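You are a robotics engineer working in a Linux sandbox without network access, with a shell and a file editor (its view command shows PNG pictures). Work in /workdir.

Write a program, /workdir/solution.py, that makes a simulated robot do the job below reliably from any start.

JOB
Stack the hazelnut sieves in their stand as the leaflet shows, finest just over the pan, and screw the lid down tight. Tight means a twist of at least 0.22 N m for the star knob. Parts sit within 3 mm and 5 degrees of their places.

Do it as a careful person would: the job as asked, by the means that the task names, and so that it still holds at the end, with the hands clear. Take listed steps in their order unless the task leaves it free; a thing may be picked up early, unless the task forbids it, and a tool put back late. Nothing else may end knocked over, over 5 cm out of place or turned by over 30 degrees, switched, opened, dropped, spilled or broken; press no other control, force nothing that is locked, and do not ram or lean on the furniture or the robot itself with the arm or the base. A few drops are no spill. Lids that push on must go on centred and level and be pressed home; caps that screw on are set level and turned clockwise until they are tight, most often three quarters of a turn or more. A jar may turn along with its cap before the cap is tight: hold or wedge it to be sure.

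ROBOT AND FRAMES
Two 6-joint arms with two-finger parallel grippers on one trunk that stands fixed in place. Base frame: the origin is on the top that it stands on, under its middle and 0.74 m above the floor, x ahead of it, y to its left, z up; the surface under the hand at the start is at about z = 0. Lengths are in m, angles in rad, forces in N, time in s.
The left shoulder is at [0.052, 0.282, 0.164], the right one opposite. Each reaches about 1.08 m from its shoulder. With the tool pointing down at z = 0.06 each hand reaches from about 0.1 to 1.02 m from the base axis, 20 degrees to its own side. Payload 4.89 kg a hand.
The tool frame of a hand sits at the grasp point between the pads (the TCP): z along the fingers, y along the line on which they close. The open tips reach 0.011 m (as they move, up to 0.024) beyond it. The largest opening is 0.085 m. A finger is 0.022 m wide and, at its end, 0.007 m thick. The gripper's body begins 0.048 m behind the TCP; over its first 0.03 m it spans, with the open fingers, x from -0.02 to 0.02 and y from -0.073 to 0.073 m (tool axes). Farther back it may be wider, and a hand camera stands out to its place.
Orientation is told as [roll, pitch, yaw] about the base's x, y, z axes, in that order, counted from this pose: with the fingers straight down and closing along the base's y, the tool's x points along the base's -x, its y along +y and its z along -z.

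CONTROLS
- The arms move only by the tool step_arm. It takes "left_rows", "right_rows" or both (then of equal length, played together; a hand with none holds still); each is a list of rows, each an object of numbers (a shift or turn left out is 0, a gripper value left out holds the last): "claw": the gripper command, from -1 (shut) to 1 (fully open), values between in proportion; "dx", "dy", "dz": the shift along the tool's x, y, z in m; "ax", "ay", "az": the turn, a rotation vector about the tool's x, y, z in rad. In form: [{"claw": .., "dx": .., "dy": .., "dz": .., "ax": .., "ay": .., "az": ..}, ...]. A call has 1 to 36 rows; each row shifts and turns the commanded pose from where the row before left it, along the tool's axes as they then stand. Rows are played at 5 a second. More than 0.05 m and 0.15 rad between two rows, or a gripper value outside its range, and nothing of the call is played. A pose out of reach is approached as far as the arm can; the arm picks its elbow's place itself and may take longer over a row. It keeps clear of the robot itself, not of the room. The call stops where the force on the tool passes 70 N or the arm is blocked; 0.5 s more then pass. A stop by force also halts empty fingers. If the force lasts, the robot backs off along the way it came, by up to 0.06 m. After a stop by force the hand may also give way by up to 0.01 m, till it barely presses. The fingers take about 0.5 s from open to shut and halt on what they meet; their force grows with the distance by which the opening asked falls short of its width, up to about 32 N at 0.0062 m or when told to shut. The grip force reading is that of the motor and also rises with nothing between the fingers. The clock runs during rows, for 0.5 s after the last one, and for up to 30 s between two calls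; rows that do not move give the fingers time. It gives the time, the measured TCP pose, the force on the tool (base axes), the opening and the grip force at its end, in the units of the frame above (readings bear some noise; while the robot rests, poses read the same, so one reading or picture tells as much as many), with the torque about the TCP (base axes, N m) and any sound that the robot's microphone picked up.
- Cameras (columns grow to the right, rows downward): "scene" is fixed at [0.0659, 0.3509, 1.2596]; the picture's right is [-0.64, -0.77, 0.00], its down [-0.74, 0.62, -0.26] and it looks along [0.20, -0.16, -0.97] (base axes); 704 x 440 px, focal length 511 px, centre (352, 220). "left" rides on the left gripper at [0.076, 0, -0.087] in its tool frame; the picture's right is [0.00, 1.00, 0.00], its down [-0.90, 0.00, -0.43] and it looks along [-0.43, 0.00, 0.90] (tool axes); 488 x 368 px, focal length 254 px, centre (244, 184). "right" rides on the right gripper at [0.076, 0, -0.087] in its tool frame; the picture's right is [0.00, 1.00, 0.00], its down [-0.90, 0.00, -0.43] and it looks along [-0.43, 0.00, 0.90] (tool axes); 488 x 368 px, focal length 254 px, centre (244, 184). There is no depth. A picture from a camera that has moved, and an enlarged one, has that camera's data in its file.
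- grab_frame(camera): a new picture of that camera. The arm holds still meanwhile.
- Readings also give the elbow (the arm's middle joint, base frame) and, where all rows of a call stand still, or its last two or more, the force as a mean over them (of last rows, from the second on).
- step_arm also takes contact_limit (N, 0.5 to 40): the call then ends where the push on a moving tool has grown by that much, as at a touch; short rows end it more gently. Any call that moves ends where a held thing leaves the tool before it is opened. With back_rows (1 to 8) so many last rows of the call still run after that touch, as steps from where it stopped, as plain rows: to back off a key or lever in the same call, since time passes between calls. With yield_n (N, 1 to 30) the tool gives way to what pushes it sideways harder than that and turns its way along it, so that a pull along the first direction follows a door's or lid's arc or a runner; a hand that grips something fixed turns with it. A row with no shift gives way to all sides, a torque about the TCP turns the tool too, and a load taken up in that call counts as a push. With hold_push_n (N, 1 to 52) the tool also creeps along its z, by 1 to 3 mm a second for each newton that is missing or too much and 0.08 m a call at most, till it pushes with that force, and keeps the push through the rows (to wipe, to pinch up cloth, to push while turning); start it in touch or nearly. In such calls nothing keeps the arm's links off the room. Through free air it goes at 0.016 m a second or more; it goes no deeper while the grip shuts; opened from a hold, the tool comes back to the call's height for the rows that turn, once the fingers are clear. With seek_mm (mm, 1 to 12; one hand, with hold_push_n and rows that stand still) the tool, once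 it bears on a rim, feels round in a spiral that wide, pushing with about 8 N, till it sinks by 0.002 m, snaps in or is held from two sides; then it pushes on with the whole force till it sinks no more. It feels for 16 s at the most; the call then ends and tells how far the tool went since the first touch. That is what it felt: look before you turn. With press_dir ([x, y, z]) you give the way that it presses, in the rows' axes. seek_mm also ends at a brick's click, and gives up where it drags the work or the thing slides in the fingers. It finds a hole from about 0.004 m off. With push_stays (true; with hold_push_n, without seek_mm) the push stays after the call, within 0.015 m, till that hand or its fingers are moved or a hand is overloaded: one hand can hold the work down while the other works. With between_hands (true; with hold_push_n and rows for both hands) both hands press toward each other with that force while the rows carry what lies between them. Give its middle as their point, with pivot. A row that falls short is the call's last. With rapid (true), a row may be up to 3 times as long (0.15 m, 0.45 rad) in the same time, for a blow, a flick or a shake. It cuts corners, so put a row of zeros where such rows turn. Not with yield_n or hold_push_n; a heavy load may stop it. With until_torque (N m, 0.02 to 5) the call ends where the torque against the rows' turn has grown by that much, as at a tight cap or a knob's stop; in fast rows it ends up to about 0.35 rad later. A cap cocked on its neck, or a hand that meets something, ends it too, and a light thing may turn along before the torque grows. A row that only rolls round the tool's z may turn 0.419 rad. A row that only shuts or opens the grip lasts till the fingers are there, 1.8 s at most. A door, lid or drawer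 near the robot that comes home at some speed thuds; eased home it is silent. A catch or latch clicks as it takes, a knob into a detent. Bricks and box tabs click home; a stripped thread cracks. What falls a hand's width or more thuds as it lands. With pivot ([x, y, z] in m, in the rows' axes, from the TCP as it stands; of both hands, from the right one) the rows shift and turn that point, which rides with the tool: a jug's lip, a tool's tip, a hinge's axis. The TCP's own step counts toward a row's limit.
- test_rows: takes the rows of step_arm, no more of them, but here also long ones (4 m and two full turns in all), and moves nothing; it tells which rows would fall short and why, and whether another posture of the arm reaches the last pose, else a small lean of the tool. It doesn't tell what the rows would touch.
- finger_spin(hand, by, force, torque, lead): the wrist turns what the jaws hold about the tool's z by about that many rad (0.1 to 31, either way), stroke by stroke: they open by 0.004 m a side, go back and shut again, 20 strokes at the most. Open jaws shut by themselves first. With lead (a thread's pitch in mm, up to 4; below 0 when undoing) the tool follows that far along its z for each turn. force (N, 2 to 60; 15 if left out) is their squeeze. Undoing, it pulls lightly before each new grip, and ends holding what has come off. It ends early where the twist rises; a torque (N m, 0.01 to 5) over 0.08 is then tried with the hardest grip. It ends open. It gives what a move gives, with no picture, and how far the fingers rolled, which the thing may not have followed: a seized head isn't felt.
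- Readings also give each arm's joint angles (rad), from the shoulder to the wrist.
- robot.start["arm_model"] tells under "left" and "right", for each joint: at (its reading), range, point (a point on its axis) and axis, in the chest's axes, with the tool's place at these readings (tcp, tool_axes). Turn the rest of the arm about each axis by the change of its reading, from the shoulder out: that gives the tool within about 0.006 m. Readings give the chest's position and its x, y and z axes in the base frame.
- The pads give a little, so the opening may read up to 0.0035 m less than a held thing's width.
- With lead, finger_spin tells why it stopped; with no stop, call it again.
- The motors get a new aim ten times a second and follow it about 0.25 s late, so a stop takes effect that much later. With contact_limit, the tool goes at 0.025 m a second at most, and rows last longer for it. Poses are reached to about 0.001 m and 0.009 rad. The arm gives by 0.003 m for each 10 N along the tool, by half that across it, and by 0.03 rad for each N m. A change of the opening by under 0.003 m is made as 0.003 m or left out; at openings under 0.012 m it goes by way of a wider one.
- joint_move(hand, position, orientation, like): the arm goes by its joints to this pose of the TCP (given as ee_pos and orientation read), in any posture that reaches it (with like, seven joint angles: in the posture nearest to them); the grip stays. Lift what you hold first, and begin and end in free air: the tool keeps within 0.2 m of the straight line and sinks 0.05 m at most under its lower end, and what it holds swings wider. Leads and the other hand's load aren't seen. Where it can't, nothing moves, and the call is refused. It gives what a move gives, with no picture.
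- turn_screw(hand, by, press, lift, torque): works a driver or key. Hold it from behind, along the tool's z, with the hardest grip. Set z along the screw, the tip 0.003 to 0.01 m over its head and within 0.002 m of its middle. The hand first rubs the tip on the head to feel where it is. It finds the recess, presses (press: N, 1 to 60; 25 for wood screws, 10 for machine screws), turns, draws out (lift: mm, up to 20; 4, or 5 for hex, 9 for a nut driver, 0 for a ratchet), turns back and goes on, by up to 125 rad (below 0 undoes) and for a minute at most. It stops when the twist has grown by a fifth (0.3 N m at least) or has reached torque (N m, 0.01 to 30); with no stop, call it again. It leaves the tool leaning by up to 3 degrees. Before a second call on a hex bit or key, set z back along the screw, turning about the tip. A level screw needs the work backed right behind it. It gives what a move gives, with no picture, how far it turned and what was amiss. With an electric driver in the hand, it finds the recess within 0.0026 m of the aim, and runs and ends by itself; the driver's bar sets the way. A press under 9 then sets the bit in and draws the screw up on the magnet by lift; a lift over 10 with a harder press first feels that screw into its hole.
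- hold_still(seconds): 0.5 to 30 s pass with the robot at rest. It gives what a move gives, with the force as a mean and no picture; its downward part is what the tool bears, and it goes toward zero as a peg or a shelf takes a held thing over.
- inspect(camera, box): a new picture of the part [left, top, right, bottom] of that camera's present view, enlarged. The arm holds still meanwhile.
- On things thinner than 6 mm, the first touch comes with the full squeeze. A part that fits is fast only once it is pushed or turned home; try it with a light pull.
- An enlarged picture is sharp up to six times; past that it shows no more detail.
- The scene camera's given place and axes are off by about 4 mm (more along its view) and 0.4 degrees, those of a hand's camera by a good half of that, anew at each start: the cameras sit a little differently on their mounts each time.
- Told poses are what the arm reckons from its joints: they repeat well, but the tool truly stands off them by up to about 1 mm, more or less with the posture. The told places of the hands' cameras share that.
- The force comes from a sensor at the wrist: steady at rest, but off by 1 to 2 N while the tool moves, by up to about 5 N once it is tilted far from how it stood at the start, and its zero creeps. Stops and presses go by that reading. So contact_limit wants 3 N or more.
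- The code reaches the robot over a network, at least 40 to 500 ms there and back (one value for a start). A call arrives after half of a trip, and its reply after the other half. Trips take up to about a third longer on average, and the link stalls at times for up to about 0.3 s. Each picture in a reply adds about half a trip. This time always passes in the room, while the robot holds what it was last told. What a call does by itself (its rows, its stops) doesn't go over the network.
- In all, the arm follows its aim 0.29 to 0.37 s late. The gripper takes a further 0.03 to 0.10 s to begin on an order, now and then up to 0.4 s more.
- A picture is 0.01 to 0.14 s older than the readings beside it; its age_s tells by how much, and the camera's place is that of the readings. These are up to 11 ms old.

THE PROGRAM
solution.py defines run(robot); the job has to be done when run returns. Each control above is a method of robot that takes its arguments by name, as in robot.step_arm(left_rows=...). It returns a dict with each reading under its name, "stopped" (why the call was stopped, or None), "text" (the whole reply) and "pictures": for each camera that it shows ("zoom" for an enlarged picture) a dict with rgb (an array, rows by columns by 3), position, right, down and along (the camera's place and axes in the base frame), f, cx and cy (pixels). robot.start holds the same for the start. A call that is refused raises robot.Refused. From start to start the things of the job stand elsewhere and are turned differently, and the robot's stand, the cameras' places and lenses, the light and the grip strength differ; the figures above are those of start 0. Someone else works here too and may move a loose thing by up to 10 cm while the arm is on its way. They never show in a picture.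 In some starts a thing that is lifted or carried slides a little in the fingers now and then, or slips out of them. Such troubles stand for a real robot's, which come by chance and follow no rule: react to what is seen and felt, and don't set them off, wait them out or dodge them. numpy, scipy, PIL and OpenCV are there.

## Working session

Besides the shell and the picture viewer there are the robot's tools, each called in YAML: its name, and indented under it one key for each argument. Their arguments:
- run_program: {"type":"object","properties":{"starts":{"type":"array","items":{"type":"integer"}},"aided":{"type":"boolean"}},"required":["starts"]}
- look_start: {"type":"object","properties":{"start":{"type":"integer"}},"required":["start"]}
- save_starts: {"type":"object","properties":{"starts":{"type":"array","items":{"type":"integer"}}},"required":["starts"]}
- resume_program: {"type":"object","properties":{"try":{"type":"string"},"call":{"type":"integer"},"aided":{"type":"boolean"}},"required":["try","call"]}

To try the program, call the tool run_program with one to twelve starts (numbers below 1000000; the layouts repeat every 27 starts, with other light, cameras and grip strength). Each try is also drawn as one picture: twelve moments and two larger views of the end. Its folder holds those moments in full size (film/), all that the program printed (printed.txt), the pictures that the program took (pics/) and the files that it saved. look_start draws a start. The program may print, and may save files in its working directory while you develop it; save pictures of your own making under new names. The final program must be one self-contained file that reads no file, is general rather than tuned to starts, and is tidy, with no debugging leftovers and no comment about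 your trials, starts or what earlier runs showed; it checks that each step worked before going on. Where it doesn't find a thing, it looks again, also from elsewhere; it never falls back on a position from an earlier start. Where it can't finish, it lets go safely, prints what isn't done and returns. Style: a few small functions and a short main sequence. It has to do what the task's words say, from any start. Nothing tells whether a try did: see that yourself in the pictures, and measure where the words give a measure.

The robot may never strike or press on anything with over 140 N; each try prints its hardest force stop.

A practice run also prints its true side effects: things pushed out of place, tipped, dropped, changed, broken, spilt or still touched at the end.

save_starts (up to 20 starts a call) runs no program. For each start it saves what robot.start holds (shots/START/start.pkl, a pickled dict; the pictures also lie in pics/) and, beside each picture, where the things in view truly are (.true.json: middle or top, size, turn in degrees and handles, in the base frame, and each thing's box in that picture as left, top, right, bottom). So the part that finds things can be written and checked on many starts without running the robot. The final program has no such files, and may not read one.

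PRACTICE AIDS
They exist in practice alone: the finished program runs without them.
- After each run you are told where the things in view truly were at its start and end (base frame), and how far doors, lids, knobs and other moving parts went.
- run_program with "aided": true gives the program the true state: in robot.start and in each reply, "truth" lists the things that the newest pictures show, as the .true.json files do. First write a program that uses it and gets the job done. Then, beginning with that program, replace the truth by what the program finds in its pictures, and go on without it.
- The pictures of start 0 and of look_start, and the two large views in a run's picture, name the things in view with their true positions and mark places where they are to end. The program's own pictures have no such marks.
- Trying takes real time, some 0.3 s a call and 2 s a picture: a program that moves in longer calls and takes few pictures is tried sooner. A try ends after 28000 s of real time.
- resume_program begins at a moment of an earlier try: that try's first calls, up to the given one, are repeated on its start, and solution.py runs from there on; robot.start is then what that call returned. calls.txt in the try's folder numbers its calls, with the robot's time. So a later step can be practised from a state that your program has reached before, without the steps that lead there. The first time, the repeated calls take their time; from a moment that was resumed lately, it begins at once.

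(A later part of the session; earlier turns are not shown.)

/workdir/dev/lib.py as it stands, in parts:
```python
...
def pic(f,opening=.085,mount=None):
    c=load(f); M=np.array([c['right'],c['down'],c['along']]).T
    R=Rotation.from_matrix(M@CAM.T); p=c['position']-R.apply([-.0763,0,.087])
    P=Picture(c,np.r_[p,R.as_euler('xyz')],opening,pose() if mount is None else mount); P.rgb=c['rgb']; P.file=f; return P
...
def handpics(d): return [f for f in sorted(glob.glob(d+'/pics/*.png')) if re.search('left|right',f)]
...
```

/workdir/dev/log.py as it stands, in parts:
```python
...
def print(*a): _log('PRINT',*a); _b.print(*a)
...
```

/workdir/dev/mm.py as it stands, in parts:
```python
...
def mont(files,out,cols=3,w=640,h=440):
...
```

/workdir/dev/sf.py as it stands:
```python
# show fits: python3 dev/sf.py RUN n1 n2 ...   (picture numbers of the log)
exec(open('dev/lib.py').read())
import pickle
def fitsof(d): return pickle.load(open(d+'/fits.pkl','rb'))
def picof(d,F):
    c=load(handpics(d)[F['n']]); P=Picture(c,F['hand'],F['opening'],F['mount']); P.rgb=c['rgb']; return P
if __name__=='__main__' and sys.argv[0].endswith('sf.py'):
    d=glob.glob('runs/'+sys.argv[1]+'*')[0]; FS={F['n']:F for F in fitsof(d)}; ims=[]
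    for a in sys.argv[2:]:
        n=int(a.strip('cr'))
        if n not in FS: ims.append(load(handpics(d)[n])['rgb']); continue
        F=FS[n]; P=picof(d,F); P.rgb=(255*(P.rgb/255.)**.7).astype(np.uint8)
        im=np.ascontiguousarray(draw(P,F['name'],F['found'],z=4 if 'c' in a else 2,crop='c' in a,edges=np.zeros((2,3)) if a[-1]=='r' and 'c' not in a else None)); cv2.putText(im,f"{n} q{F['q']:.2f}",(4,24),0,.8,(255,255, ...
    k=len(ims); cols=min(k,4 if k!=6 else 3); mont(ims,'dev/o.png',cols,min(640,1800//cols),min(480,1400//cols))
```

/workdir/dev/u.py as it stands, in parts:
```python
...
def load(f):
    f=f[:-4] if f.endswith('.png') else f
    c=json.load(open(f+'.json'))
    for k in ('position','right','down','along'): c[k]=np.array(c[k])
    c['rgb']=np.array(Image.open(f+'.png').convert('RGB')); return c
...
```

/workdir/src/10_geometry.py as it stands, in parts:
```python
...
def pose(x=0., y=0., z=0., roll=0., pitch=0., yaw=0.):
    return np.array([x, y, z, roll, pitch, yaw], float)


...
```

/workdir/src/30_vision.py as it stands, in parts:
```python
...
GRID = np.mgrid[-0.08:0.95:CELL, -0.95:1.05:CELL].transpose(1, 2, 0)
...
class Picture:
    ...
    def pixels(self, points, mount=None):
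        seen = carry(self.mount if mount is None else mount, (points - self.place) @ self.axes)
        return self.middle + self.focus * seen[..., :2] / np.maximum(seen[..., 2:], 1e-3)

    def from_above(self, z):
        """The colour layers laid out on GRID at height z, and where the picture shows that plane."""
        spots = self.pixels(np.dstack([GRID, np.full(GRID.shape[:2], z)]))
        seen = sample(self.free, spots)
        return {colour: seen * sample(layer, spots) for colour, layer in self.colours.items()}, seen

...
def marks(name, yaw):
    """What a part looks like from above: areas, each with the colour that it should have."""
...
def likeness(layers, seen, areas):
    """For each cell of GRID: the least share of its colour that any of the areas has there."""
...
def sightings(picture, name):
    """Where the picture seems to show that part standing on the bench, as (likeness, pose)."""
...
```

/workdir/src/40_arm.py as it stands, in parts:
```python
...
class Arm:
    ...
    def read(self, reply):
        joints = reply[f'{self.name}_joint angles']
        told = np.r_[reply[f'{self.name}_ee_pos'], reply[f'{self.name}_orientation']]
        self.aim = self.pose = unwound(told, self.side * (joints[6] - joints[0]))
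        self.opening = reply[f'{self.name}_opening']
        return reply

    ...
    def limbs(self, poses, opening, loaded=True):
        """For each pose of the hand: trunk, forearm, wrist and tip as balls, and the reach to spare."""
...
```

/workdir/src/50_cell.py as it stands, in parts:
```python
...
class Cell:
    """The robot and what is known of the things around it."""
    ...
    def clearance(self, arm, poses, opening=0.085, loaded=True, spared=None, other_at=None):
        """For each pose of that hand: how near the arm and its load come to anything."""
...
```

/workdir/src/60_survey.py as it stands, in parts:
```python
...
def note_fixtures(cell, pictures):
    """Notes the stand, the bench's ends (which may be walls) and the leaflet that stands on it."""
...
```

```bash
cd /workdir; for s in 56 57; do echo == $s; sed -n '/READY/,$p' runs/028_start$s/log.txt | cut -c1-190; done
```

```text
== 56
 290.4 PRINT READY
 298.5 approach right [ 0.2    -0.146   0.028   0.      0.      1.0472]
 298.5   fit#55 identify<identify knob q 0.87 [ 0.204  -0.1423  0.      0.      0.      0.385 ] d [  4.    3.7   0.    0.    0.  385. ] op 0.0549
 298.5   fit#55 identify<identify knob q 0.43 [ 0.2064 -0.1386  0.02    3.1416  0.      0.346 ] d [  6.4   7.4   0.    0.    0.  346. ] op 0.0549
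 298.5 identified knob [ 0.204  -0.1423  0.      0.      0.      0.385 ] tilt 0.00 13.8 s
 315.2 approach right [ 0.204  -0.1423  0.028   0.      0.      0.385 ]
 318.9     right {'contact_limit': 8} -> [ 0.2041 -0.1421  0.0276 -0.002   0.002   0.384 ] op 0.0549 F [-0.4  1.  -0.1]   
 318.9   fit#56 take<run knob q 0.79 [ 0.204  -0.1427  0.      0.      0.      0.385 ] d [ 0.  -0.3  0.   0.   0.   0. ] op 0.0549
 321.8 PRINT took at tilt 0.00
 325.3 approach right [ 0.36   -0.3805  0.026   0.      0.8     0.    ]
 325.3 PRINT laid at tilt 0.80
 331.4     right {'contact_limit': 4} -> [ 0.3594 -0.381   0.0265 -0.004   0.801  -0.003 ] op 0.0339 F [0.3 0.5 0.4] stopped in row 27 (right hand): the force on the tool change  
 347.1 parts {'knob': [[0.324, -0.386, 0.0], [0.256, -0.522, 0.0]]}
 353.5 approach right [ 0.3266 -0.386   0.0285  0.      0.2     0.    ]
 353.5   fit#61 identify<identify knob q 0.95 [ 0.3274 -0.3863  0.      0.      0.      0.0189] d [ 3.4 -0.3  0.   0.   0.  18.9] op 0.0552
 353.5   fit#61 identify<identify knob q 0.52 [ 0.3283 -0.3862  0.02    3.1416  0.      0.0205] d [ 4.3 -0.2  0.   0.   0.  20.5] op 0.0552
 353.5 identified knob [ 0.3274 -0.3863  0.      0.      0.      0.0189] tilt 0.00 11.9 s
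 367.4 approach right [ 0.33   -0.3863  0.0285 -0.      0.2     0.0189]
 371.1     right {'contact_limit': 8} -> [ 0.3302 -0.3862  0.0288  0.003   0.199   0.018 ] op 0.0552 F [ 0.5  0.2 -0.1]   
 371.1   fit#62 take<fetch knob q 0.78 [ 0.3275 -0.3863  0.      0.      0.      0.0189] d [ 0.1 -0.   0.   0.   0.   0. ] op 0.0552
 374.6   fit#63 check_hold<fetch knob q 0.85 [ 0.341  -0.3869  0.0685  0.0008  0.0015  0.0128] d [-0.2 -0.8 -0.2 -1.2  0.5 -5.8] op 0.0339
 374.6 PRINT fetched upright
 381.1     right {'contact_limit': 4} -> [ 0.3302 -0.3862  0.0289  0.002   0.199   0.019 ] op 0.0339 F [-0.4  0.2  0.9] stopped in row 26 (right hand): the force on the tool change  
 385.8 approach right [ 0.3347 -0.3862  0.028   0.      0.6     0.0189]
 385.8   fit#64 identify<identify knob q 0.94 [ 0.3272 -0.3865 -0.      0.      0.      0.0158] d [-0.2 -0.2  0.  -0.   0.  -3.2] op 0.0549
 385.8   fit#64 identify<identify knob q 0.55 [ 0.3264 -0.3864  0.02    3.1416  0.     -0.0027] d [-1.  -0.1  0.   0.   0.  -2.7] op 0.0549
 385.8 identified knob [ 0.3272 -0.3865 -0.      0.      0.      0.0158] tilt 0.00 13.3 s
 401.1 approach right [ 0.3345 -0.3864  0.028   0.      0.6     0.0158]
 404.7     right {'contact_limit': 8} -> [ 0.3342 -0.3861  0.0275 -0.002   0.6     0.018 ] op 0.0549 F [ 0.6  0.  -0.6]   
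 404.7   fit#65 take<run knob q 0.87 [ 0.3277 -0.3868 -0.      0.      0.      0.0158] d [ 0.5 -0.3  0.   0.   0.   0. ] op 0.0549
 408.4 PRINT took at tilt 0.00
 412.5 approach right [ 0.46   -0.3805  0.0296  0.     -0.6     1.0472]
 412.5 PRINT laid at tilt 1.20
 418.6     right {'contact_limit': 4} -> [ 0.4599 -0.3808  0.0303  0.003  -0.597   1.038 ] op 0.0339 F [-0.8  0.9  3.7] stopped in row 27 (right hand): the force on the tool change  
 434.5 parts {'knob': [[0.256, -0.518, 0.0], [0.476, -0.342, 0.0]]}
 441.1 approach right [ 0.476 -0.342  0.028  0.     0.     0.   ]
 441.1   fit#70 identify<identify knob q 0.44 [ 0.4762 -0.3426  0.      0.      0.      0.0033] d [ 0.2 -0.6  0.   0.   0.   3.3] op 0.0552
 441.1   fit#70 identify<identify knob q 0.31 [ 0.4831 -0.3426  0.02    3.1416  0.     -0.0457] d [  7.1  -0.6   0.    0.    0.  -45.7] op 0.0552
 441.1 identified knob [ 0.477  -0.3515  0.0061  0.7443 -0.0031  2.9899] tilt 0.74 13.9 s
 459.3 approach right [ 0.48   -0.3323  0.029   0.      0.8     1.4158]
 463.1     right {'contact_limit': 8} -> [ 0.4793 -0.3321  0.0289  0.007   0.798   1.419 ] op 0.0552 F [ 0.8  2.  -2.4]   
 463.1   fit#71 take<fetch knob q 0.78 [ 0.4774 -0.3507  0.0061  0.7443 -0.0031  2.9899] d [0.4 0.8 0.  0.  0.  0. ] op 0.0552
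 470.3 approach right [ 0.46   -0.2805  0.0305 -0.      0.      0.    ]
 476.4     right {'contact_limit': 4} -> [ 0.4601 -0.2803  0.03   -0.003   0.004   0.003 ] op 0.0319 F [0.2 0.6 0.6] stopped in row 27 (right hand): the force on the tool change  
 480.7 approach right [ 0.4623 -0.2805  0.028   0.      0.     -0.    ]
 480.7   fit#72 identify<identify knob q 0.90 [ 0.4634 -0.2808  0.      0.      0.     -0.4136] d [   1.1   -0.3    0.     0.     0.  -413.6] op 0.0557
 480.7   fit#72 identify<identify knob q 0.45 [ 0.4671 -0.2805  0.02    3.1416  0.     -0.3851] d [   4.8   -0.     0.     0.     0.  -385.1] op 0.0557
 480.7 identified knob [ 0.4634 -0.2808  0.      0.      0.     -0.4136] tilt 0.00 13.9 s
 497.0 approach right [ 0.4634 -0.2808  0.028   0.      0.     -0.4136]
 500.6     right {'contact_limit': 8} -> [ 0.4636 -0.2812  0.0279  0.004  -0.003  -0.417 ] op 0.0557 F [0.4 0.  0.3]   
 500.6   fit#73 take<fetch knob q 0.93 [ 0.4635 -0.2809  0.      0.      0.     -0.4136] d [ 0.1 -0.1  0.   0.   0.   0. ] op 0.0557
 504.3   fit#74 check_hold<fetch knob q 0.93 [ 0.4633 -0.2816  0.0702  0.0039 -0.0104 -0.3929] d [-0.1 -0.7  0.2 -0.1 -7.4 24.1] op 0.0339
 504.3 PRINT fetched upright
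 510.8     right {'contact_limit': 4} -> [ 0.4638 -0.2809  0.0282  0.004  -0.003  -0.417 ] op 0.0339 F [-0.1  0.7  0.9] stopped in row 26 (right hand): the force on the tool change  
 515.8 approach right [ 0.4702 -0.2837  0.028  -0.      0.6    -0.4136]
 515.8   fit#75 identify<identify knob q 0.91 [ 0.4628 -0.2821  0.      0.      0.     -0.4102] d [-0.6 -1.4  0.   0.   0.   3.4] op 0.0557
 515.8   fit#75 identify<identify knob q 0.56 [ 0.462  -0.2817  0.02    3.1416  0.     -0.3678] d [  -1.4   -0.9    0.     0.     0.  -367.8] op 0.0557
 515.8 identified knob [ 0.4628 -0.2821  0.      0.      0.     -0.4102] tilt 0.00 12.7 s
 530.7 approach right [ 0.4696 -0.2851  0.028   0.      0.6    -0.4102]
 534.3     right {'contact_limit': 8} -> [ 0.4697 -0.2849  0.0281 -0.003   0.598  -0.412 ] op 0.0557 F [ 0.4 -0.1 -0.1]   
 534.3   fit#76 take<run knob q 0.87 [ 0.4633 -0.2823  0.      0.      0.     -0.4102] d [ 0.4 -0.2  0.   0.   0.   0. ] op 0.0557
 537.8 PRINT took at tilt 0.00
 542.0 approach right [ 0.46   -0.2805  0.0296  0.     -0.6    -1.5708]
 542.0 PRINT laid at tilt 1.20
 548.1     right {'contact_limit': 4} -> [ 0.4596 -0.2806  0.031   0.002  -0.599  -1.571 ] op 0.0339 F [ 1.3  1.8 -1.8] stopped in row 27 (right hand): the force on the tool change  
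 555.5     right {} -> [ 0.5285 -0.2943  0.0636  0.007   0.989  -0.011 ] op 0.0549 F [ 0.7  1.3 -0.2] stopped in row 16 (right hand): the arm was blocked; the com  
 555.5 PRINT the right arm did not arrive: stopped in row 16 (right hand): the arm was blocked; the commanded pose is now the measured one
 571.0 parts {'knob': [[0.256, -0.522, 0.0], [0.56, 0.102, 0.0]]}
 571.0 END
== 57
 276.2 PRINT READY
 283.0 approach right [ 0.2153 -0.434   0.028   0.      0.6     0.    ]
 283.0   fit#55 identify<identify knob q 0.92 [ 0.2111 -0.4316  0.      0.      0.     -0.0554] d [  3.1   2.4   0.    0.    0.  -55.4] op 0.0550
 283.0   fit#55 identify<identify knob q 0.51 [ 0.2108 -0.4315  0.02    3.1416  0.     -0.1006] d [   2.8    2.5    0.     0.     0.  -100.6] op 0.0550
 283.0 identified knob [ 0.2111 -0.4316  0.      0.      0.     -0.0554] tilt 0.00 14.5 s
 299.2 approach right [ 0.2184 -0.432   0.028   0.      0.6    -0.0554]
 302.8     right {'contact_limit': 8} -> [ 0.217  -0.432   0.0281  0.002   0.601  -0.053 ] op 0.0550 F [-1.4 -0.6  0.8]   
 302.8   fit#56 take<run knob q 0.83 [ 0.2111 -0.4323  0.      0.      0.     -0.0554] d [-0.  -0.7  0.   0.   0.   0. ] op 0.0550
 305.6 PRINT took at tilt 0.00
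 308.7 approach right [ 0.46   -0.4799  0.0312  0.     -0.2     0.5236]
 308.7 PRINT laid at tilt 0.80
 314.5     right {'contact_limit': 4} -> [ 0.4603 -0.4798  0.0316  0.     -0.201   0.522 ] op 0.0328 F [-0.7 -0.1  0.6] stopped in row 26 (right hand): the force on the tool change  
 328.6 parts {'knob': [[0.476, -0.474, 0.0], [0.164, -0.53, 0.0]]}
 334.7 approach right [ 0.476 -0.474  0.028  0.     0.    -0.   ]
 334.7   fit#61 identify<identify knob q 0.91 [ 0.4764 -0.476  -0.      0.      0.     -0.4886] d [   0.4   -2.    -0.     0.     0.  -488.6] op 0.0554
 334.7   fit#61 identify<identify knob q 0.30 [ 0.4764 -0.4764  0.02    3.1416  0.     -0.0013] d [ 0.4 -2.4  0.   0.   0.  -1.3] op 0.0554
 334.7 identified knob [ 0.4764 -0.476  -0.      0.      0.     -0.4886] tilt 0.00 13.7 s
 350.7 approach right [ 0.4764 -0.476   0.028   0.      0.     -0.4886]
 354.3     right {'contact_limit': 8} -> [ 0.4758 -0.4754  0.0272 -0.002   0.     -0.49  ] op 0.0554 F [-0.6 -0.9  0.8]   
 354.3   fit#62 take<fetch knob q 0.88 [ 0.4764 -0.4758 -0.      0.      0.     -0.4886] d [-0.1  0.2  0.   0.   0.   0. ] op 0.0554
 357.6   fit#63 check_hold<fetch knob q 0.92 [ 0.4759 -0.4753  0.0713 -0.002  -0.0012 -0.5015] d [  0.1   0.1   1.4   0.   -1.2 -11.5] op 0.0328
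 357.6 PRINT fetched upright
 363.8     right {'contact_limit': 4} -> [ 0.4764 -0.4756  0.0269 -0.002  -0.002  -0.49  ] op 0.0324 F [-0.2 -0.3  0.7] stopped in row 26 (right hand): the force on the tool change  
 368.6 approach right [ 0.4829 -0.4794  0.028   0.      0.6    -0.4886]
 368.6   fit#64 identify<identify knob q 0.87 [ 0.4768 -0.4757  0.      0.      0.     -0.5429] d [  0.4   0.3   0.    0.    0.  -54.3] op 0.0550
 368.6   fit#64 identify<identify knob q 0.41 [ 0.4765 -0.4755  0.02    3.1416  0.      0.3811] d [  0.1   0.5   0.    0.    0.  381.1] op 0.0550
 368.6 identified knob [ 0.4768 -0.4757  0.      0.      0.     -0.5429] tilt 0.00 15.2 s
 385.4 approach right [ 0.4831 -0.4795  0.028   0.      0.6    -0.5429]
 389.0     right {'contact_limit': 8} -> [ 0.483  -0.4792  0.0279  0.002   0.604  -0.536 ] op 0.0550 F [-2.3 -1.3  1.6]   
 389.0   fit#65 take<run knob q 0.91 [ 0.4765 -0.4757  0.      0.      0.     -0.5429] d [-0.3 -0.   0.   0.   0.   0. ] op 0.0550
 392.3 PRINT took at tilt 0.00
 396.3 approach right [ 0.46   -0.4799  0.0296  0.     -0.6    -1.5708]
 396.3 PRINT laid at tilt 1.20
 402.3     right {'contact_limit': 4} -> [ 0.4603 -0.4802  0.0296  0.     -0.597  -1.571 ] op 0.0324 F [-0.9 -0.4 -0.5] stopped in row 27 (right hand): the force on the tool change  
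 417.1 parts {'knob': [[0.16, -0.53, 0.0], [0.452, -0.51, 0.0]]}
 423.3 approach right [ 0.452  -0.51    0.028   0.      0.     -1.0472]
 423.3   fit#70 identify<identify knob q 0.94 [ 0.4551 -0.5108  0.      0.      0.      0.447 ] d [  3.1  -0.8   0.    0.    0.  447. ] op 0.0554
 423.3   fit#70 identify<identify knob q 0.32 [ 0.455  -0.5114  0.02    3.1416  0.      0.238 ] d [  3.   -1.4   0.    0.    0.  238. ] op 0.0554
 423.3 identified knob [ 0.4551 -0.5108  0.      0.      0.      0.447 ] tilt 0.00 12.8 s
 438.4 approach right [ 0.4551 -0.5108  0.028   0.      0.     -0.6002]
 442.2     right {'contact_limit': 8} -> [ 0.4549 -0.5097  0.0274  0.     -0.002  -0.606 ] op 0.0554 F [-1.5 -0.6  0.4]   
 442.2   fit#71 take<fetch knob q 0.92 [ 0.4548 -0.5107  0.      0.      0.      0.447 ] d [-0.4  0.1  0.   0.   0.   0. ] op 0.0554
 445.8   fit#72 check_hold<fetch knob q 0.95 [ 0.4554 -0.5101  0.0703  0.0266  0.0154  0.6205] d [  0.6   0.2   0.8  26.6  15.4 173.3] op 0.0316
 445.8 PRINT fetched upright
 452.2     right {'contact_limit': 4} -> [ 0.455  -0.5103  0.027   0.      0.     -0.597 ] op 0.0316 F [-0.8 -0.4  0.9] stopped in row 27 (right hand): the force on the tool change  
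 456.9 approach right [ 0.4612 -0.5149  0.028   0.      0.6    -0.6002]
 456.9   fit#73 identify<identify knob q 0.88 [ 0.4557 -0.5108  0.      0.      0.      0.5782] d [  0.6  -0.    0.    0.    0.  131.2] op 0.0554
 456.9   fit#73 identify<identify knob q 0.44 [ 0.455  -0.5106  0.02    3.1416  0.     -0.3461] d [  -0.1    0.2    0.     0.     0.  -346.1] op 0.0554
 456.9 identified knob [ 0.4557 -0.5108  0.      0.      0.      0.5782] tilt 0.00 13.2 s
 471.8 approach right [ 0.4623 -0.5141  0.028  -0.      0.6    -0.469 ]
 475.6     right {'contact_limit': 8} -> [ 0.4619 -0.5143  0.0281 -0.004   0.6    -0.475 ] op 0.0554 F [-2.2 -0.9  1.1]   
 475.6   fit#74 take<run knob q 0.91 [ 0.4556 -0.5107  0.      0.      0.      0.5782] d [-0.2  0.1  0.   0.   0.   0. ] op 0.0554
 478.9 PRINT took at tilt 0.00
 482.8 approach right [ 0.46   -0.4799  0.0296  0.     -0.6    -1.5708]
 482.8 PRINT laid at tilt 1.20
 488.8     right {'contact_limit': 4} -> [ 0.4595 -0.4798  0.0297  0.     -0.599  -1.566 ] op 0.0316 F [-1.4 -0.1 -1.3] stopped in row 27 (right hand): the force on the tool change  
 495.9 approach right [ 0.4709 -0.494   0.0254  0.      1.      0.    ]
 495.9   fit#75 identify<identify knob q 0.84 [ 0.4603 -0.5137  0.      0.      0.     -0.2933] d [   0.3  -19.7    0.     0.     0.  -293.3] op 0.0558
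 495.9   fit#75 identify<identify knob q 0.47 [ 0.4547 -0.5145  0.02    3.1416  0.     -0.3022] d [  -5.3  -20.6    0.     0.     0.  -302.2] op 0.0558
 495.9 identified knob [ 0.4603 -0.5137  0.      0.      0.     -0.2933] tilt 0.00 17.0 s
 515.0 approach right [ 0.4707 -0.5169  0.0254 -0.      1.     -0.2933]
 518.6     right {'contact_limit': 8} -> [ 0.4707 -0.517   0.0259 -0.002   0.996  -0.297 ] op 0.0558 F [-3.  -2.1  1.7]   
 518.6   fit#76 take<run knob q 0.95 [ 0.46   -0.514   0.      0.      0.     -0.2933] d [-0.3 -0.3  0.   0.   0.   0. ] op 0.0558
 521.3 PRINT took at tilt 0.00
 526.4 approach right [ 0.36   -0.4799  0.0274 -0.     -0.6    -2.0944]
 526.4 PRINT laid at tilt 1.60
 532.4     right {'contact_limit': 4} -> [ 0.3604 -0.4797  0.0288  0.     -0.602  -2.093 ] op 0.0339 F [-1.2 -0.2  0. ] stopped in row 27 (right hand): the force on the tool change  
 547.7 parts {'knob': [[0.164, -0.53, 0.0], [0.588, 0.002, 0.0]]}
 559.9 approach right [ 0.1677 -0.5364  0.028   0.     -0.6    -4.1888]
 559.9   fit#81 identify<identify knob q 0.80 [ 0.1669 -0.5302  0.      0.      0.      0.391 ] d [  2.9  -0.2   0.    0.    0.  391. ] op 0.0554
 559.9   fit#81 identify<identify knob q 0.39 [ 0.165  -0.5229  0.02    3.1416  0.     -0.0122] d [  1.    7.1   0.    0.    0.  -12.2] op 0.0554
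 559.9 identified knob [ 0.1669 -0.5302  0.      0.      0.      0.391 ] tilt 0.00 15.0 s
 577.0 approach right [ 0.1727 -0.5346  0.028   0.     -0.6    -3.7978]
 580.6     right {'contact_limit': 8} -> [ 0.1726 -0.534   0.0272 -0.003  -0.602  -3.8012] op 0.0554 F [-2.4 -1.6  1.3]   
 580.6   fit#82 take<fetch knob q 0.73 [ 0.1659 -0.529   0.      0.      0.      0.391 ] d [-1.   1.1  0.   0.   0.   0. ] op 0.0554
 583.9   fit#83 check_hold<fetch knob q 0.73 [ 0.1977 -0.5516  0.0582 -0.005  -0.0047  0.3935] d [-0.4  1.4  0.9 -3.3 -5.6  4.7] op 0.0339
 583.9 PRINT fetched upright
 590.3     right {'contact_limit': 4} -> [ 0.1722 -0.5339  0.0271  0.002  -0.599  -3.8012] op 0.0339 F [-2.4 -1.1  2.4] stopped in row 27 (right hand): the force on the tool change  
 592.6 END
```

```bash
cd /workdir; ls runs/028_start56 runs/028_start56/film; grep -n -i -B3 -A3 "blocked" runs/028_start56/calls.txt | cut -c1-300; tail -n 22 runs/028_start56/calls.txt | cut -c1-200; for s in 83 67; do echo == $s; grep -B5 -A1 "Trouble with the pan: it is not" runs/028_start$s/log.txt | cut -c1-190; sed -n '/READY/,$p' runs/028_start$s/log.txt | grep -E "PRINT|identified|parts|LOST|unreach" | cut -c1-150; done
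```

```text
runs/028_start56:
calls.txt
film
film.png
fits.pkl
log.txt
pics
printed.txt
solution.py

runs/028_start56/film:
00_0s.png
01_23s.png
02_47s.png
03_82s.png
04_112s.png
05_140s.png
06_190s.png
07_240s.png
08_298s.png
09_371s.png
10_481s.png
11_571s.png
293 542.0 s step_arm
294 548.1 s step_arm
295 549.3 s step_arm
296 550.5 s step_arm
297 551.2 s test_rows
298 555.5 s step_arm
299 556.5 s step_arm
300 557.8 s step_arm
301 558.0 s test_rows
302 559.6 s step_arm
303 559.8 s grab_frame
304 560.3 s test_rows
305 563.1 s step_arm
306 563.3 s grab_frame
307 563.7 s test_rows
308 565.8 s step_arm
309 566.0 s grab_frame
310 566.4 s test_rows
311 568.6 s step_arm
312 568.8 s test_rows
313 571.0 s step_arm
314 571.2 s grab_frame
== 83
 110.8 identified pan [ 0.4124 -0.3895  0.      0.      0.      0.    ] tilt 0.00 0.5 s
 113.6 approach right [ 0.4124 -0.331   0.036   0.      0.      0.    ]
 117.3     right {'contact_limit': 8} -> [ 0.4118 -0.3313  0.0357  0.004   0.004  -0.003 ] op 0.0304 F [-0.2  0.2  0.2]   
 117.3   fit#22 take<fetch pan q 0.00 [ 0.4126 -0.3903  0.      0.      0.      0.    ] d [ 0.2 -0.8  0.   0.   0.   0. ] op 0.0304
 117.3   fit#22 take<fetch pan q 0.01 [ 0.4124 -0.3872  0.      0.      0.      0.    ] d [0.  2.3 0.  0.  0.  0. ] op 0.0304
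 117.3 PRINT Trouble with the pan: it is not where it was.
 123.6     right {'contact_limit': 20} -> [ 0.4115 -0.3311  0.1055 -0.003  -0.002  -0.004 ] op 0.0403 F [-0.2  0.  -0.6]   
 341.0 PRINT READY
 348.5 identified knob [ 0.2046 -0.1424  0.      0.      0.      0.3667] tilt 0.00 12.2 s
 370.0 PRINT took at tilt 0.00
 375.4 PRINT laid at tilt 0.80
 395.5 parts {'knob': [[0.352, -0.302, 0.0], [0.26, -0.522, 0.0]]}
 401.5 identified knob [ 0.3527 -0.3014  0.      0.      0.      0.0002] tilt 0.00 13.1 s
 423.4 PRINT fetched upright
 434.5 identified knob [ 0.3531 -0.3019  0.      0.      0.     -0.0055] tilt 0.00 12.5 s
 453.9    LOST knob right [ 0.36   -0.302   0.0282] -> [ 0.3997 -0.3021  0.0855] 2 it has slipped out of the fingers
 453.9 PRINT it has slipped out of the fingers
 468.8 parts {'knob': [[0.348, -0.326, 0.0], [0.26, -0.522, 0.0]]}
 474.6 identified knob [ 0.3462 -0.3268  0.      0.      0.      0.3048] tilt 0.00 12.6 s
 496.5 PRINT took at tilt 0.00
 499.8 PRINT laid at tilt 1.20
 512.0 identified knob [ 0.4457 -0.2731  0.      0.      0.      0.3988] tilt 0.00 12.6 s
 532.8 PRINT took at tilt 0.00
 536.8 PRINT laid at tilt 1.60
 556.9 parts {'knob': [[0.26, -0.522, 0.0], [0.56, 0.102, 0.0]]}
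 563.4 identified knob [ 0.2602 -0.5194  0.      0.      0.     -0.4542] tilt 0.00 14.0 s
 586.7 PRINT fetched upright
== 67
  40.9 calib left [ 0.0025  0.0003  0.003  -0.0022 -0.0008  0.0011] [0.3296 0.0193 0.0017]
  73.7 calib right [ 0.0011 -0.0016 -0.0001 -0.0034 -0.0014  0.003 ] [0.3304 0.0204 0.0051]
  80.6 approach right [ 0.504  -0.3315  0.036   0.      0.     -0.    ]
  80.6   fit#14 identify<identify pan q 0.09 [ 0.5065 -0.36    0.      0.      0.      0.    ] d [ 2.5 30.   0.   0.   0.   0. ] op 0.0300
  80.6   fit#14 identify<identify pan q 0.39 [ 0.506  -0.3494 -0.0001 -0.001   0.0273  0.    ] d [-0.5 10.6 -8.1 -1.  27.3  0. ] op 0.0300
  80.6 PRINT Trouble with the pan: it is not where it was.
  96.8 parts {'red': [[0.5, -0.042, 0.0]], 'yellow': [[0.34, 0.474, 0.0]], 'green': [[0.148, -0.022, 0.0]], 'blue': [[0.192, 0.198, 0.0]], 'lid': [[0.436, 0.226, -0.262]], 'pan': [[0.496, -0
 306.4 PRINT READY
 313.8 identified knob [ 0.3441 -0.2213  0.      0.      0.     -0.2021] tilt 0.00 12.7 s
 336.2 PRINT took at tilt 0.00
 339.1 PRINT laid at tilt 0.80
 360.9 parts {'knob': [[0.052, -0.226, 0.0], [0.348, -0.234, 0.0]]}
 367.2 identified knob [ 0.3398 -0.2296  0.0063  0.6818 -0.3886  2.0082] tilt 0.77 12.9 s
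 402.9 identified knob [ 0.4634 -0.23    0.      0.      0.      0.0966] tilt 0.00 13.6 s
 426.0 PRINT fetched upright
 437.6 identified knob [ 0.4629 -0.2301  0.      0.      0.      0.2231] tilt 0.00 13.9 s
 460.9 PRINT took at tilt 0.00
 464.9 PRINT laid at tilt 1.20
 487.1 parts {'knob': [[0.388, -0.246, 0.0], [0.052, -0.226, 0.0]]}
 493.4 identified knob [ 0.3903 -0.2473  0.      0.      0.     -0.3812] tilt 0.00 15.2 s
 518.7 PRINT fetched upright
 530.5 identified knob [ 0.3906 -0.2477  0.      0.      0.     -0.3791] tilt 0.00 13.8 s
 553.0 PRINT took at tilt 0.00
 556.5 PRINT laid at tilt 1.20
 569.4 identified knob [ 0.389  -0.246   0.      0.      0.      0.5665] tilt 0.00 16.3 s
 595.9 PRINT took at tilt 0.00
 601.0 PRINT laid at tilt 1.60
 622.9 parts {'knob': [[0.052, -0.226, 0.0], [0.564, 0.134, 0.0]]}
 629.8 identified knob [ 0.0555 -0.2224  0.      0.      0.      0.4734] tilt 0.00 13.9 s
 654.9 PRINT fetched upright
```

View /workdir/runs/028_start56/film.png

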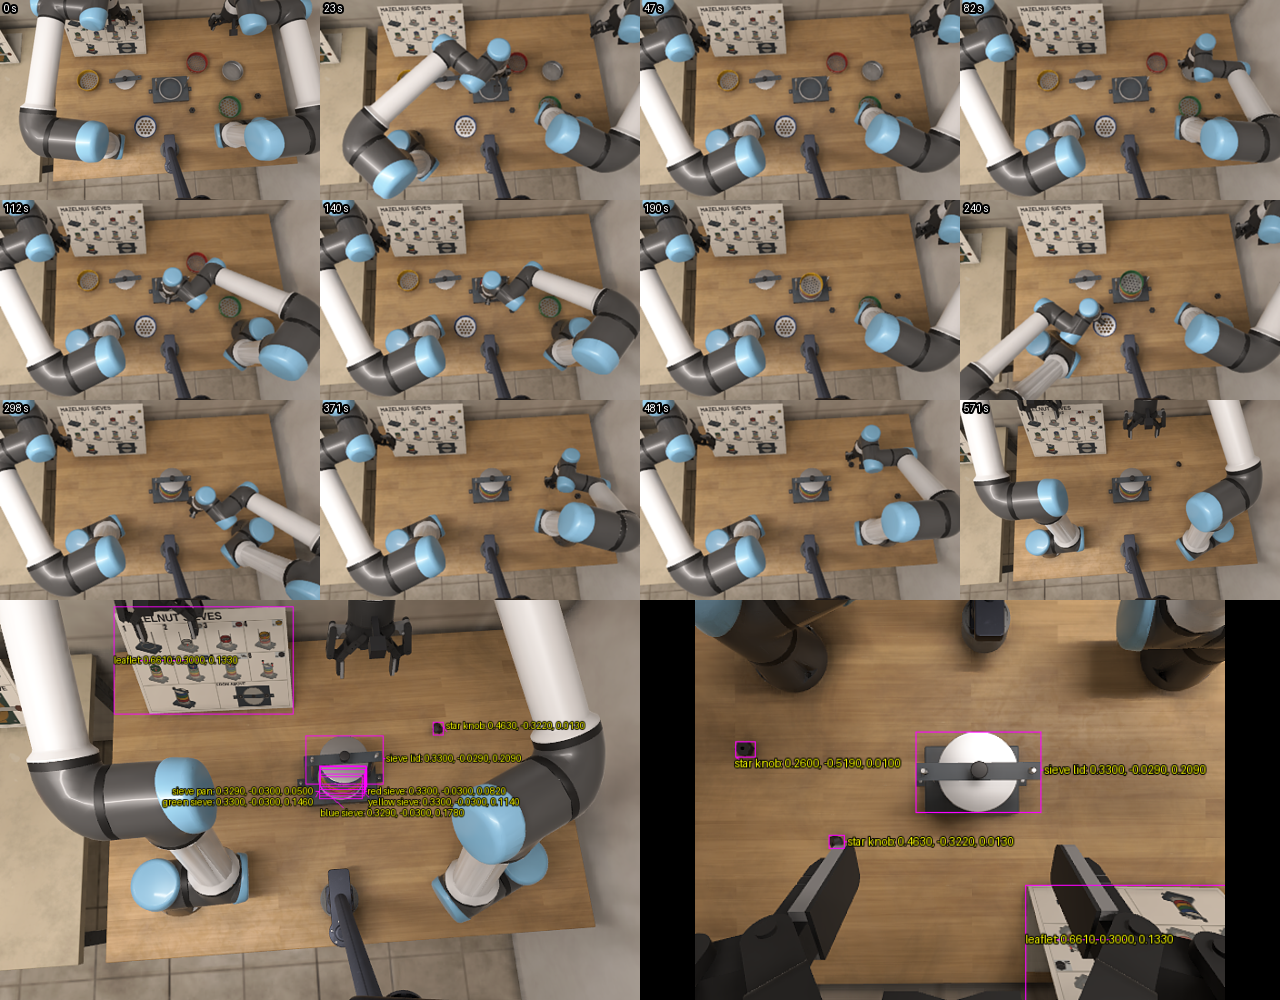

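```bash
cd /workdir; cat > dev/t22.py <<'E'
exec(open('dev/sf.py').read().split("if __name__")[0])
for f in ('40_arm','50_cell','60_survey','70_handling'): exec(open(f'src/{f}.py').read())
class Rb: pass
def cellof(s,d):
    r=Rb(); r.start=pickle.load(open(f'shots/{s%27}/start.pkl','rb')); c=Cell(r)
    note_fixtures(c,[pic(f) for f in handpics(d)[2:6]]); return c
if sys.argv[0].endswith('t22.py'):
  for s in (56,57,83,67):
    c=cellof(s,f'runs/028_start{s}'); print(s,np.round(c.walls,3),c.stand)
  c=cellof(56,'runs/028_start56'); a=c.arms[1]; h=pose(0.5285,-0.2943,0.0636,0.007,0.989,-0.011)[None]
  for n,b in zip(('trunk','fore','wrist','tip'),a.limbs(h,.055)): print(n); print(b[0].round(3)[[0,len(b[0])//2,-1]] if n!='wrist' else b[0].round(3))
  print(c.clearance(a,h,.055))
  ims=[]
  for s,k in ((56,(.463,-.322)),(57,(.347,-.491)),(83,(.468,-.395)),(67,(.473,-.34))):
    d=f'runs/028_start{s}'; fs=handpics(d); fs=fs[-4:] if s==56 else fs[-7:-3]
    for f in fs:
        P=pic(f); u,v=P.pixels(np.array([[*k,.012]]))[0]; w=16
        if w<u<488-w and w<v<368-w:
            L,seen=P.from_above(.014); m=likeness(L,seen,marks('knob',0)); near=np.linalg.norm(GRID-k,axis=2)<.02
            print(s,f[-14:],'like %.2f'%m[near].max(),'free',P.free[int(v),int(u)],[(round(float(l),2),a[:2].round(2).tolist()) for l,a in sightings(P,'knob')])
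            sl=np.s_[int(v)-w:int(v)+w,int(u)-w:int(u)+w]; ims+=[P.rgb[sl],np.uint8(np.dstack([P.colours['grey'][sl]*P.free[sl]]*3)*255)]
  mont(ims,'dev/o.png',8,160,160)
E
python3 dev/t22.py
```

```text
56 [ 0.81  -0.716  0.72 ] [ 0.3268 -0.0287  0.      0.      0.      0.    ]
57 [ 0.858 -0.804  0.612] [ 0.3777 -0.129   0.      0.      0.      0.0005]
83 [ 0.81  -0.712  0.716] [ 0.3315 -0.0318  0.      0.      0.     -0.    ]
67 [ 0.81  -0.66   0.768] [0.3308 0.0233 0.     0.     0.     0.0006]
trunk
[[ 0.06  -0.42   0.004  0.064]
 [ 0.063 -0.282  0.164  0.05 ]
 [ 0.341 -0.287  0.485  0.05 ]]
fore
[[ 0.339 -0.398  0.485  0.055]
 [ 0.45  -0.425  0.416  0.04 ]
 [ 0.673 -0.424  0.28   0.04 ]]
wrist
[[ 0.673 -0.444  0.28   0.04 ]
 [ 0.674 -0.407  0.28   0.04 ]
 [ 0.674 -0.371  0.28   0.04 ]
 [ 0.675 -0.334  0.28   0.04 ]
 [ 0.676 -0.297  0.28   0.04 ]
 [ 0.676 -0.297  0.28   0.04 ]
 [ 0.703 -0.298  0.238  0.04 ]
 [ 0.731 -0.298  0.197  0.04 ]
 [ 0.731 -0.298  0.197  0.04 ]
 [ 0.704 -0.298  0.179  0.04 ]
 [ 0.678 -0.297  0.162  0.04 ]
 [ 0.652 -0.297  0.145  0.04 ]
 [ 0.626 -0.296  0.128  0.04 ]
 [ 0.6   -0.296  0.11   0.04 ]]
tip
[[ 0.568 -0.295  0.18   0.028]
 [ 0.575 -0.251  0.094  0.022]
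 [ 0.574 -0.339  0.094  0.022]]
[0.0394]
56 /349_right.png like 0.54 free 1.0 [(0.89, [0.26, -0.53]), (0.74, [0.26, 0.22]), (0.74, [0.33, -0.15]), (0.66, [0.09, -0.48]), (0.64, [0.4, 0.02]), (0.64, [0.4, -0.12]), (0.63, [0.26, -0.12]), (0.63, [0.4, -0.04]), (0.62, [0.39, 0.07]), (0.62, [0.56, 0.09])]
56 s/352_left.png like 0.63 free 1.0 [(0.76, [0.31, -0.2]), (0.69, [0.33, 0.09]), (0.64, [0.02, 0.04]), (0.64, [0.56, 0.1]), (0.63, [-0.01, 0.49]), (0.63, [0.46, -0.32]), (0.63, [0.39, -0.12]), (0.63, [0.4, 0.06]), (0.63, [0.26, 0.06]), (0.61, [0.06, 0.61]), (0.61, [0.04, -0.34])]
56 /358_right.png like 0.00 free 0.0 [(0.94, [0.26, -0.53]), (0.73, [0.31, 0.11]), (0.64, [0.09, -0.43]), (0.64, [0.56, 0.1]), (0.64, [0.04, -0.36]), (0.63, [-0.04, -0.43]), (0.63, [0.4, 0.06]), (0.63, [0.26, -0.13]), (0.63, [0.02, -0.05]), (0.62, [0.39, -0.13]), (0.62, [0.12, -0.4]), (0.61, [0.04, -0.02])]
57 /345_right.png like 0.51 free 1.0 [(0.91, [0.16, -0.53]), (0.73, [0.34, 0.08]), (0.69, [0.38, -0.25]), (0.66, [0.44, -0.12]), (0.63, [0.44, -0.22]), (0.62, [0.31, -0.22]), (0.62, [0.44, -0.15]), (0.61, [0.44, -0.04])]
57 /353_right.png like 0.48 free 1.0 [(0.9, [0.16, -0.53]), (0.75, [0.38, -0.29]), (0.67, [0.38, -0.01]), (0.67, [0.11, -0.39]), (0.67, [0.09, -0.42]), (0.65, [0.58, 0.01]), (0.65, [0.06, -0.35]), (0.64, [-0.04, -0.42]), (0.64, [0.44, -0.04]), (0.63, [0.31, -0.04]), (0.62, [0.02, -0.04]), (0.61, [0.09, -0.35]), (0.61, [0.04, -0.37]), (0.61, [0.31, -0.22])]
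83 /385_right.png like 0.35 free 1.0 [(0.88, [0.26, -0.52]), (0.74, [0.27, 0.22]), (0.74, [0.33, -0.15]), (0.65, [0.4, 0.03]), (0.63, [0.4, -0.12]), (0.63, [0.27, -0.13]), (0.63, [0.56, 0.09]), (0.62, [0.4, 0.06]), (0.61, [0.1, -0.47])]
83 s/388_left.png like 0.47 free 1.0 [(0.76, [0.31, -0.2]), (0.68, [0.04, -0.01]), (0.67, [0.33, 0.08]), (0.64, [0.57, 0.09]), (0.64, [0.03, 0.03]), (0.63, [-0.0, 0.49]), (0.63, [0.16, 0.61]), (0.62, [0.22, 0.62]), (0.62, [0.4, 0.05]), (0.62, [0.26, 0.06]), (0.62, [0.06, 0.61]), (0.61, [0.4, -0.13]), (0.61, [0.05, -0.34]), (0.6, [-0.03, 0.42])]
83 /394_right.png like 0.48 free 1.0 [(0.85, [0.26, -0.52]), (0.73, [0.31, 0.11]), (0.66, [-0.04, -0.42]), (0.66, [0.09, -0.43]), (0.65, [0.04, -0.02]), (0.65, [0.56, 0.09]), (0.64, [0.12, -0.39]), (0.64, [0.03, 0.03]), (0.63, [0.26, -0.12]), (0.63, [0.39, 0.07]), (0.62, [0.04, -0.36]), (0.62, [0.4, -0.12]), (0.6, [0.31, -0.15]), (0.6, [0.08, -0.35])]
67 /377_right.png like 0.43 free 1.0 [(0.77, [0.06, -0.23]), (0.73, [0.34, -0.09]), (0.73, [0.39, 0.11]), (0.67, [0.1, -0.47]), (0.66, [0.26, 0.01]), (0.63, [0.26, -0.07]), (0.63, [0.4, -0.07]), (0.62, [0.56, 0.14])]
67 s/381_left.png like 0.57 free 1.0 [(0.95, [0.06, -0.22]), (0.75, [0.31, -0.12]), (0.66, [0.04, -0.01]), (0.66, [0.04, 0.03]), (0.63, [0.56, 0.14]), (0.63, [-0.04, 0.41]), (0.63, [0.4, 0.11]), (0.63, [0.26, 0.11]), (0.63, [0.39, -0.07]), (0.61, [0.05, -0.33]), (0.61, [-0.0, 0.49])]
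67 /386_right.png like 0.00 free 0.0 [(0.96, [0.06, -0.22]), (0.74, [0.31, 0.18]), (0.68, [0.09, -0.43]), (0.67, [0.04, -0.02]), (0.66, [0.33, -0.09]), (0.64, [0.12, -0.38]), (0.63, [0.39, -0.07]), (0.63, [0.27, -0.07]), (0.62, [0.4, 0.12]), (0.62, [-0.04, -0.41]), (0.62, [0.4, -0.02]), (0.61, [0.04, -0.39]), (0.61, [0.03, 0.03])]
```

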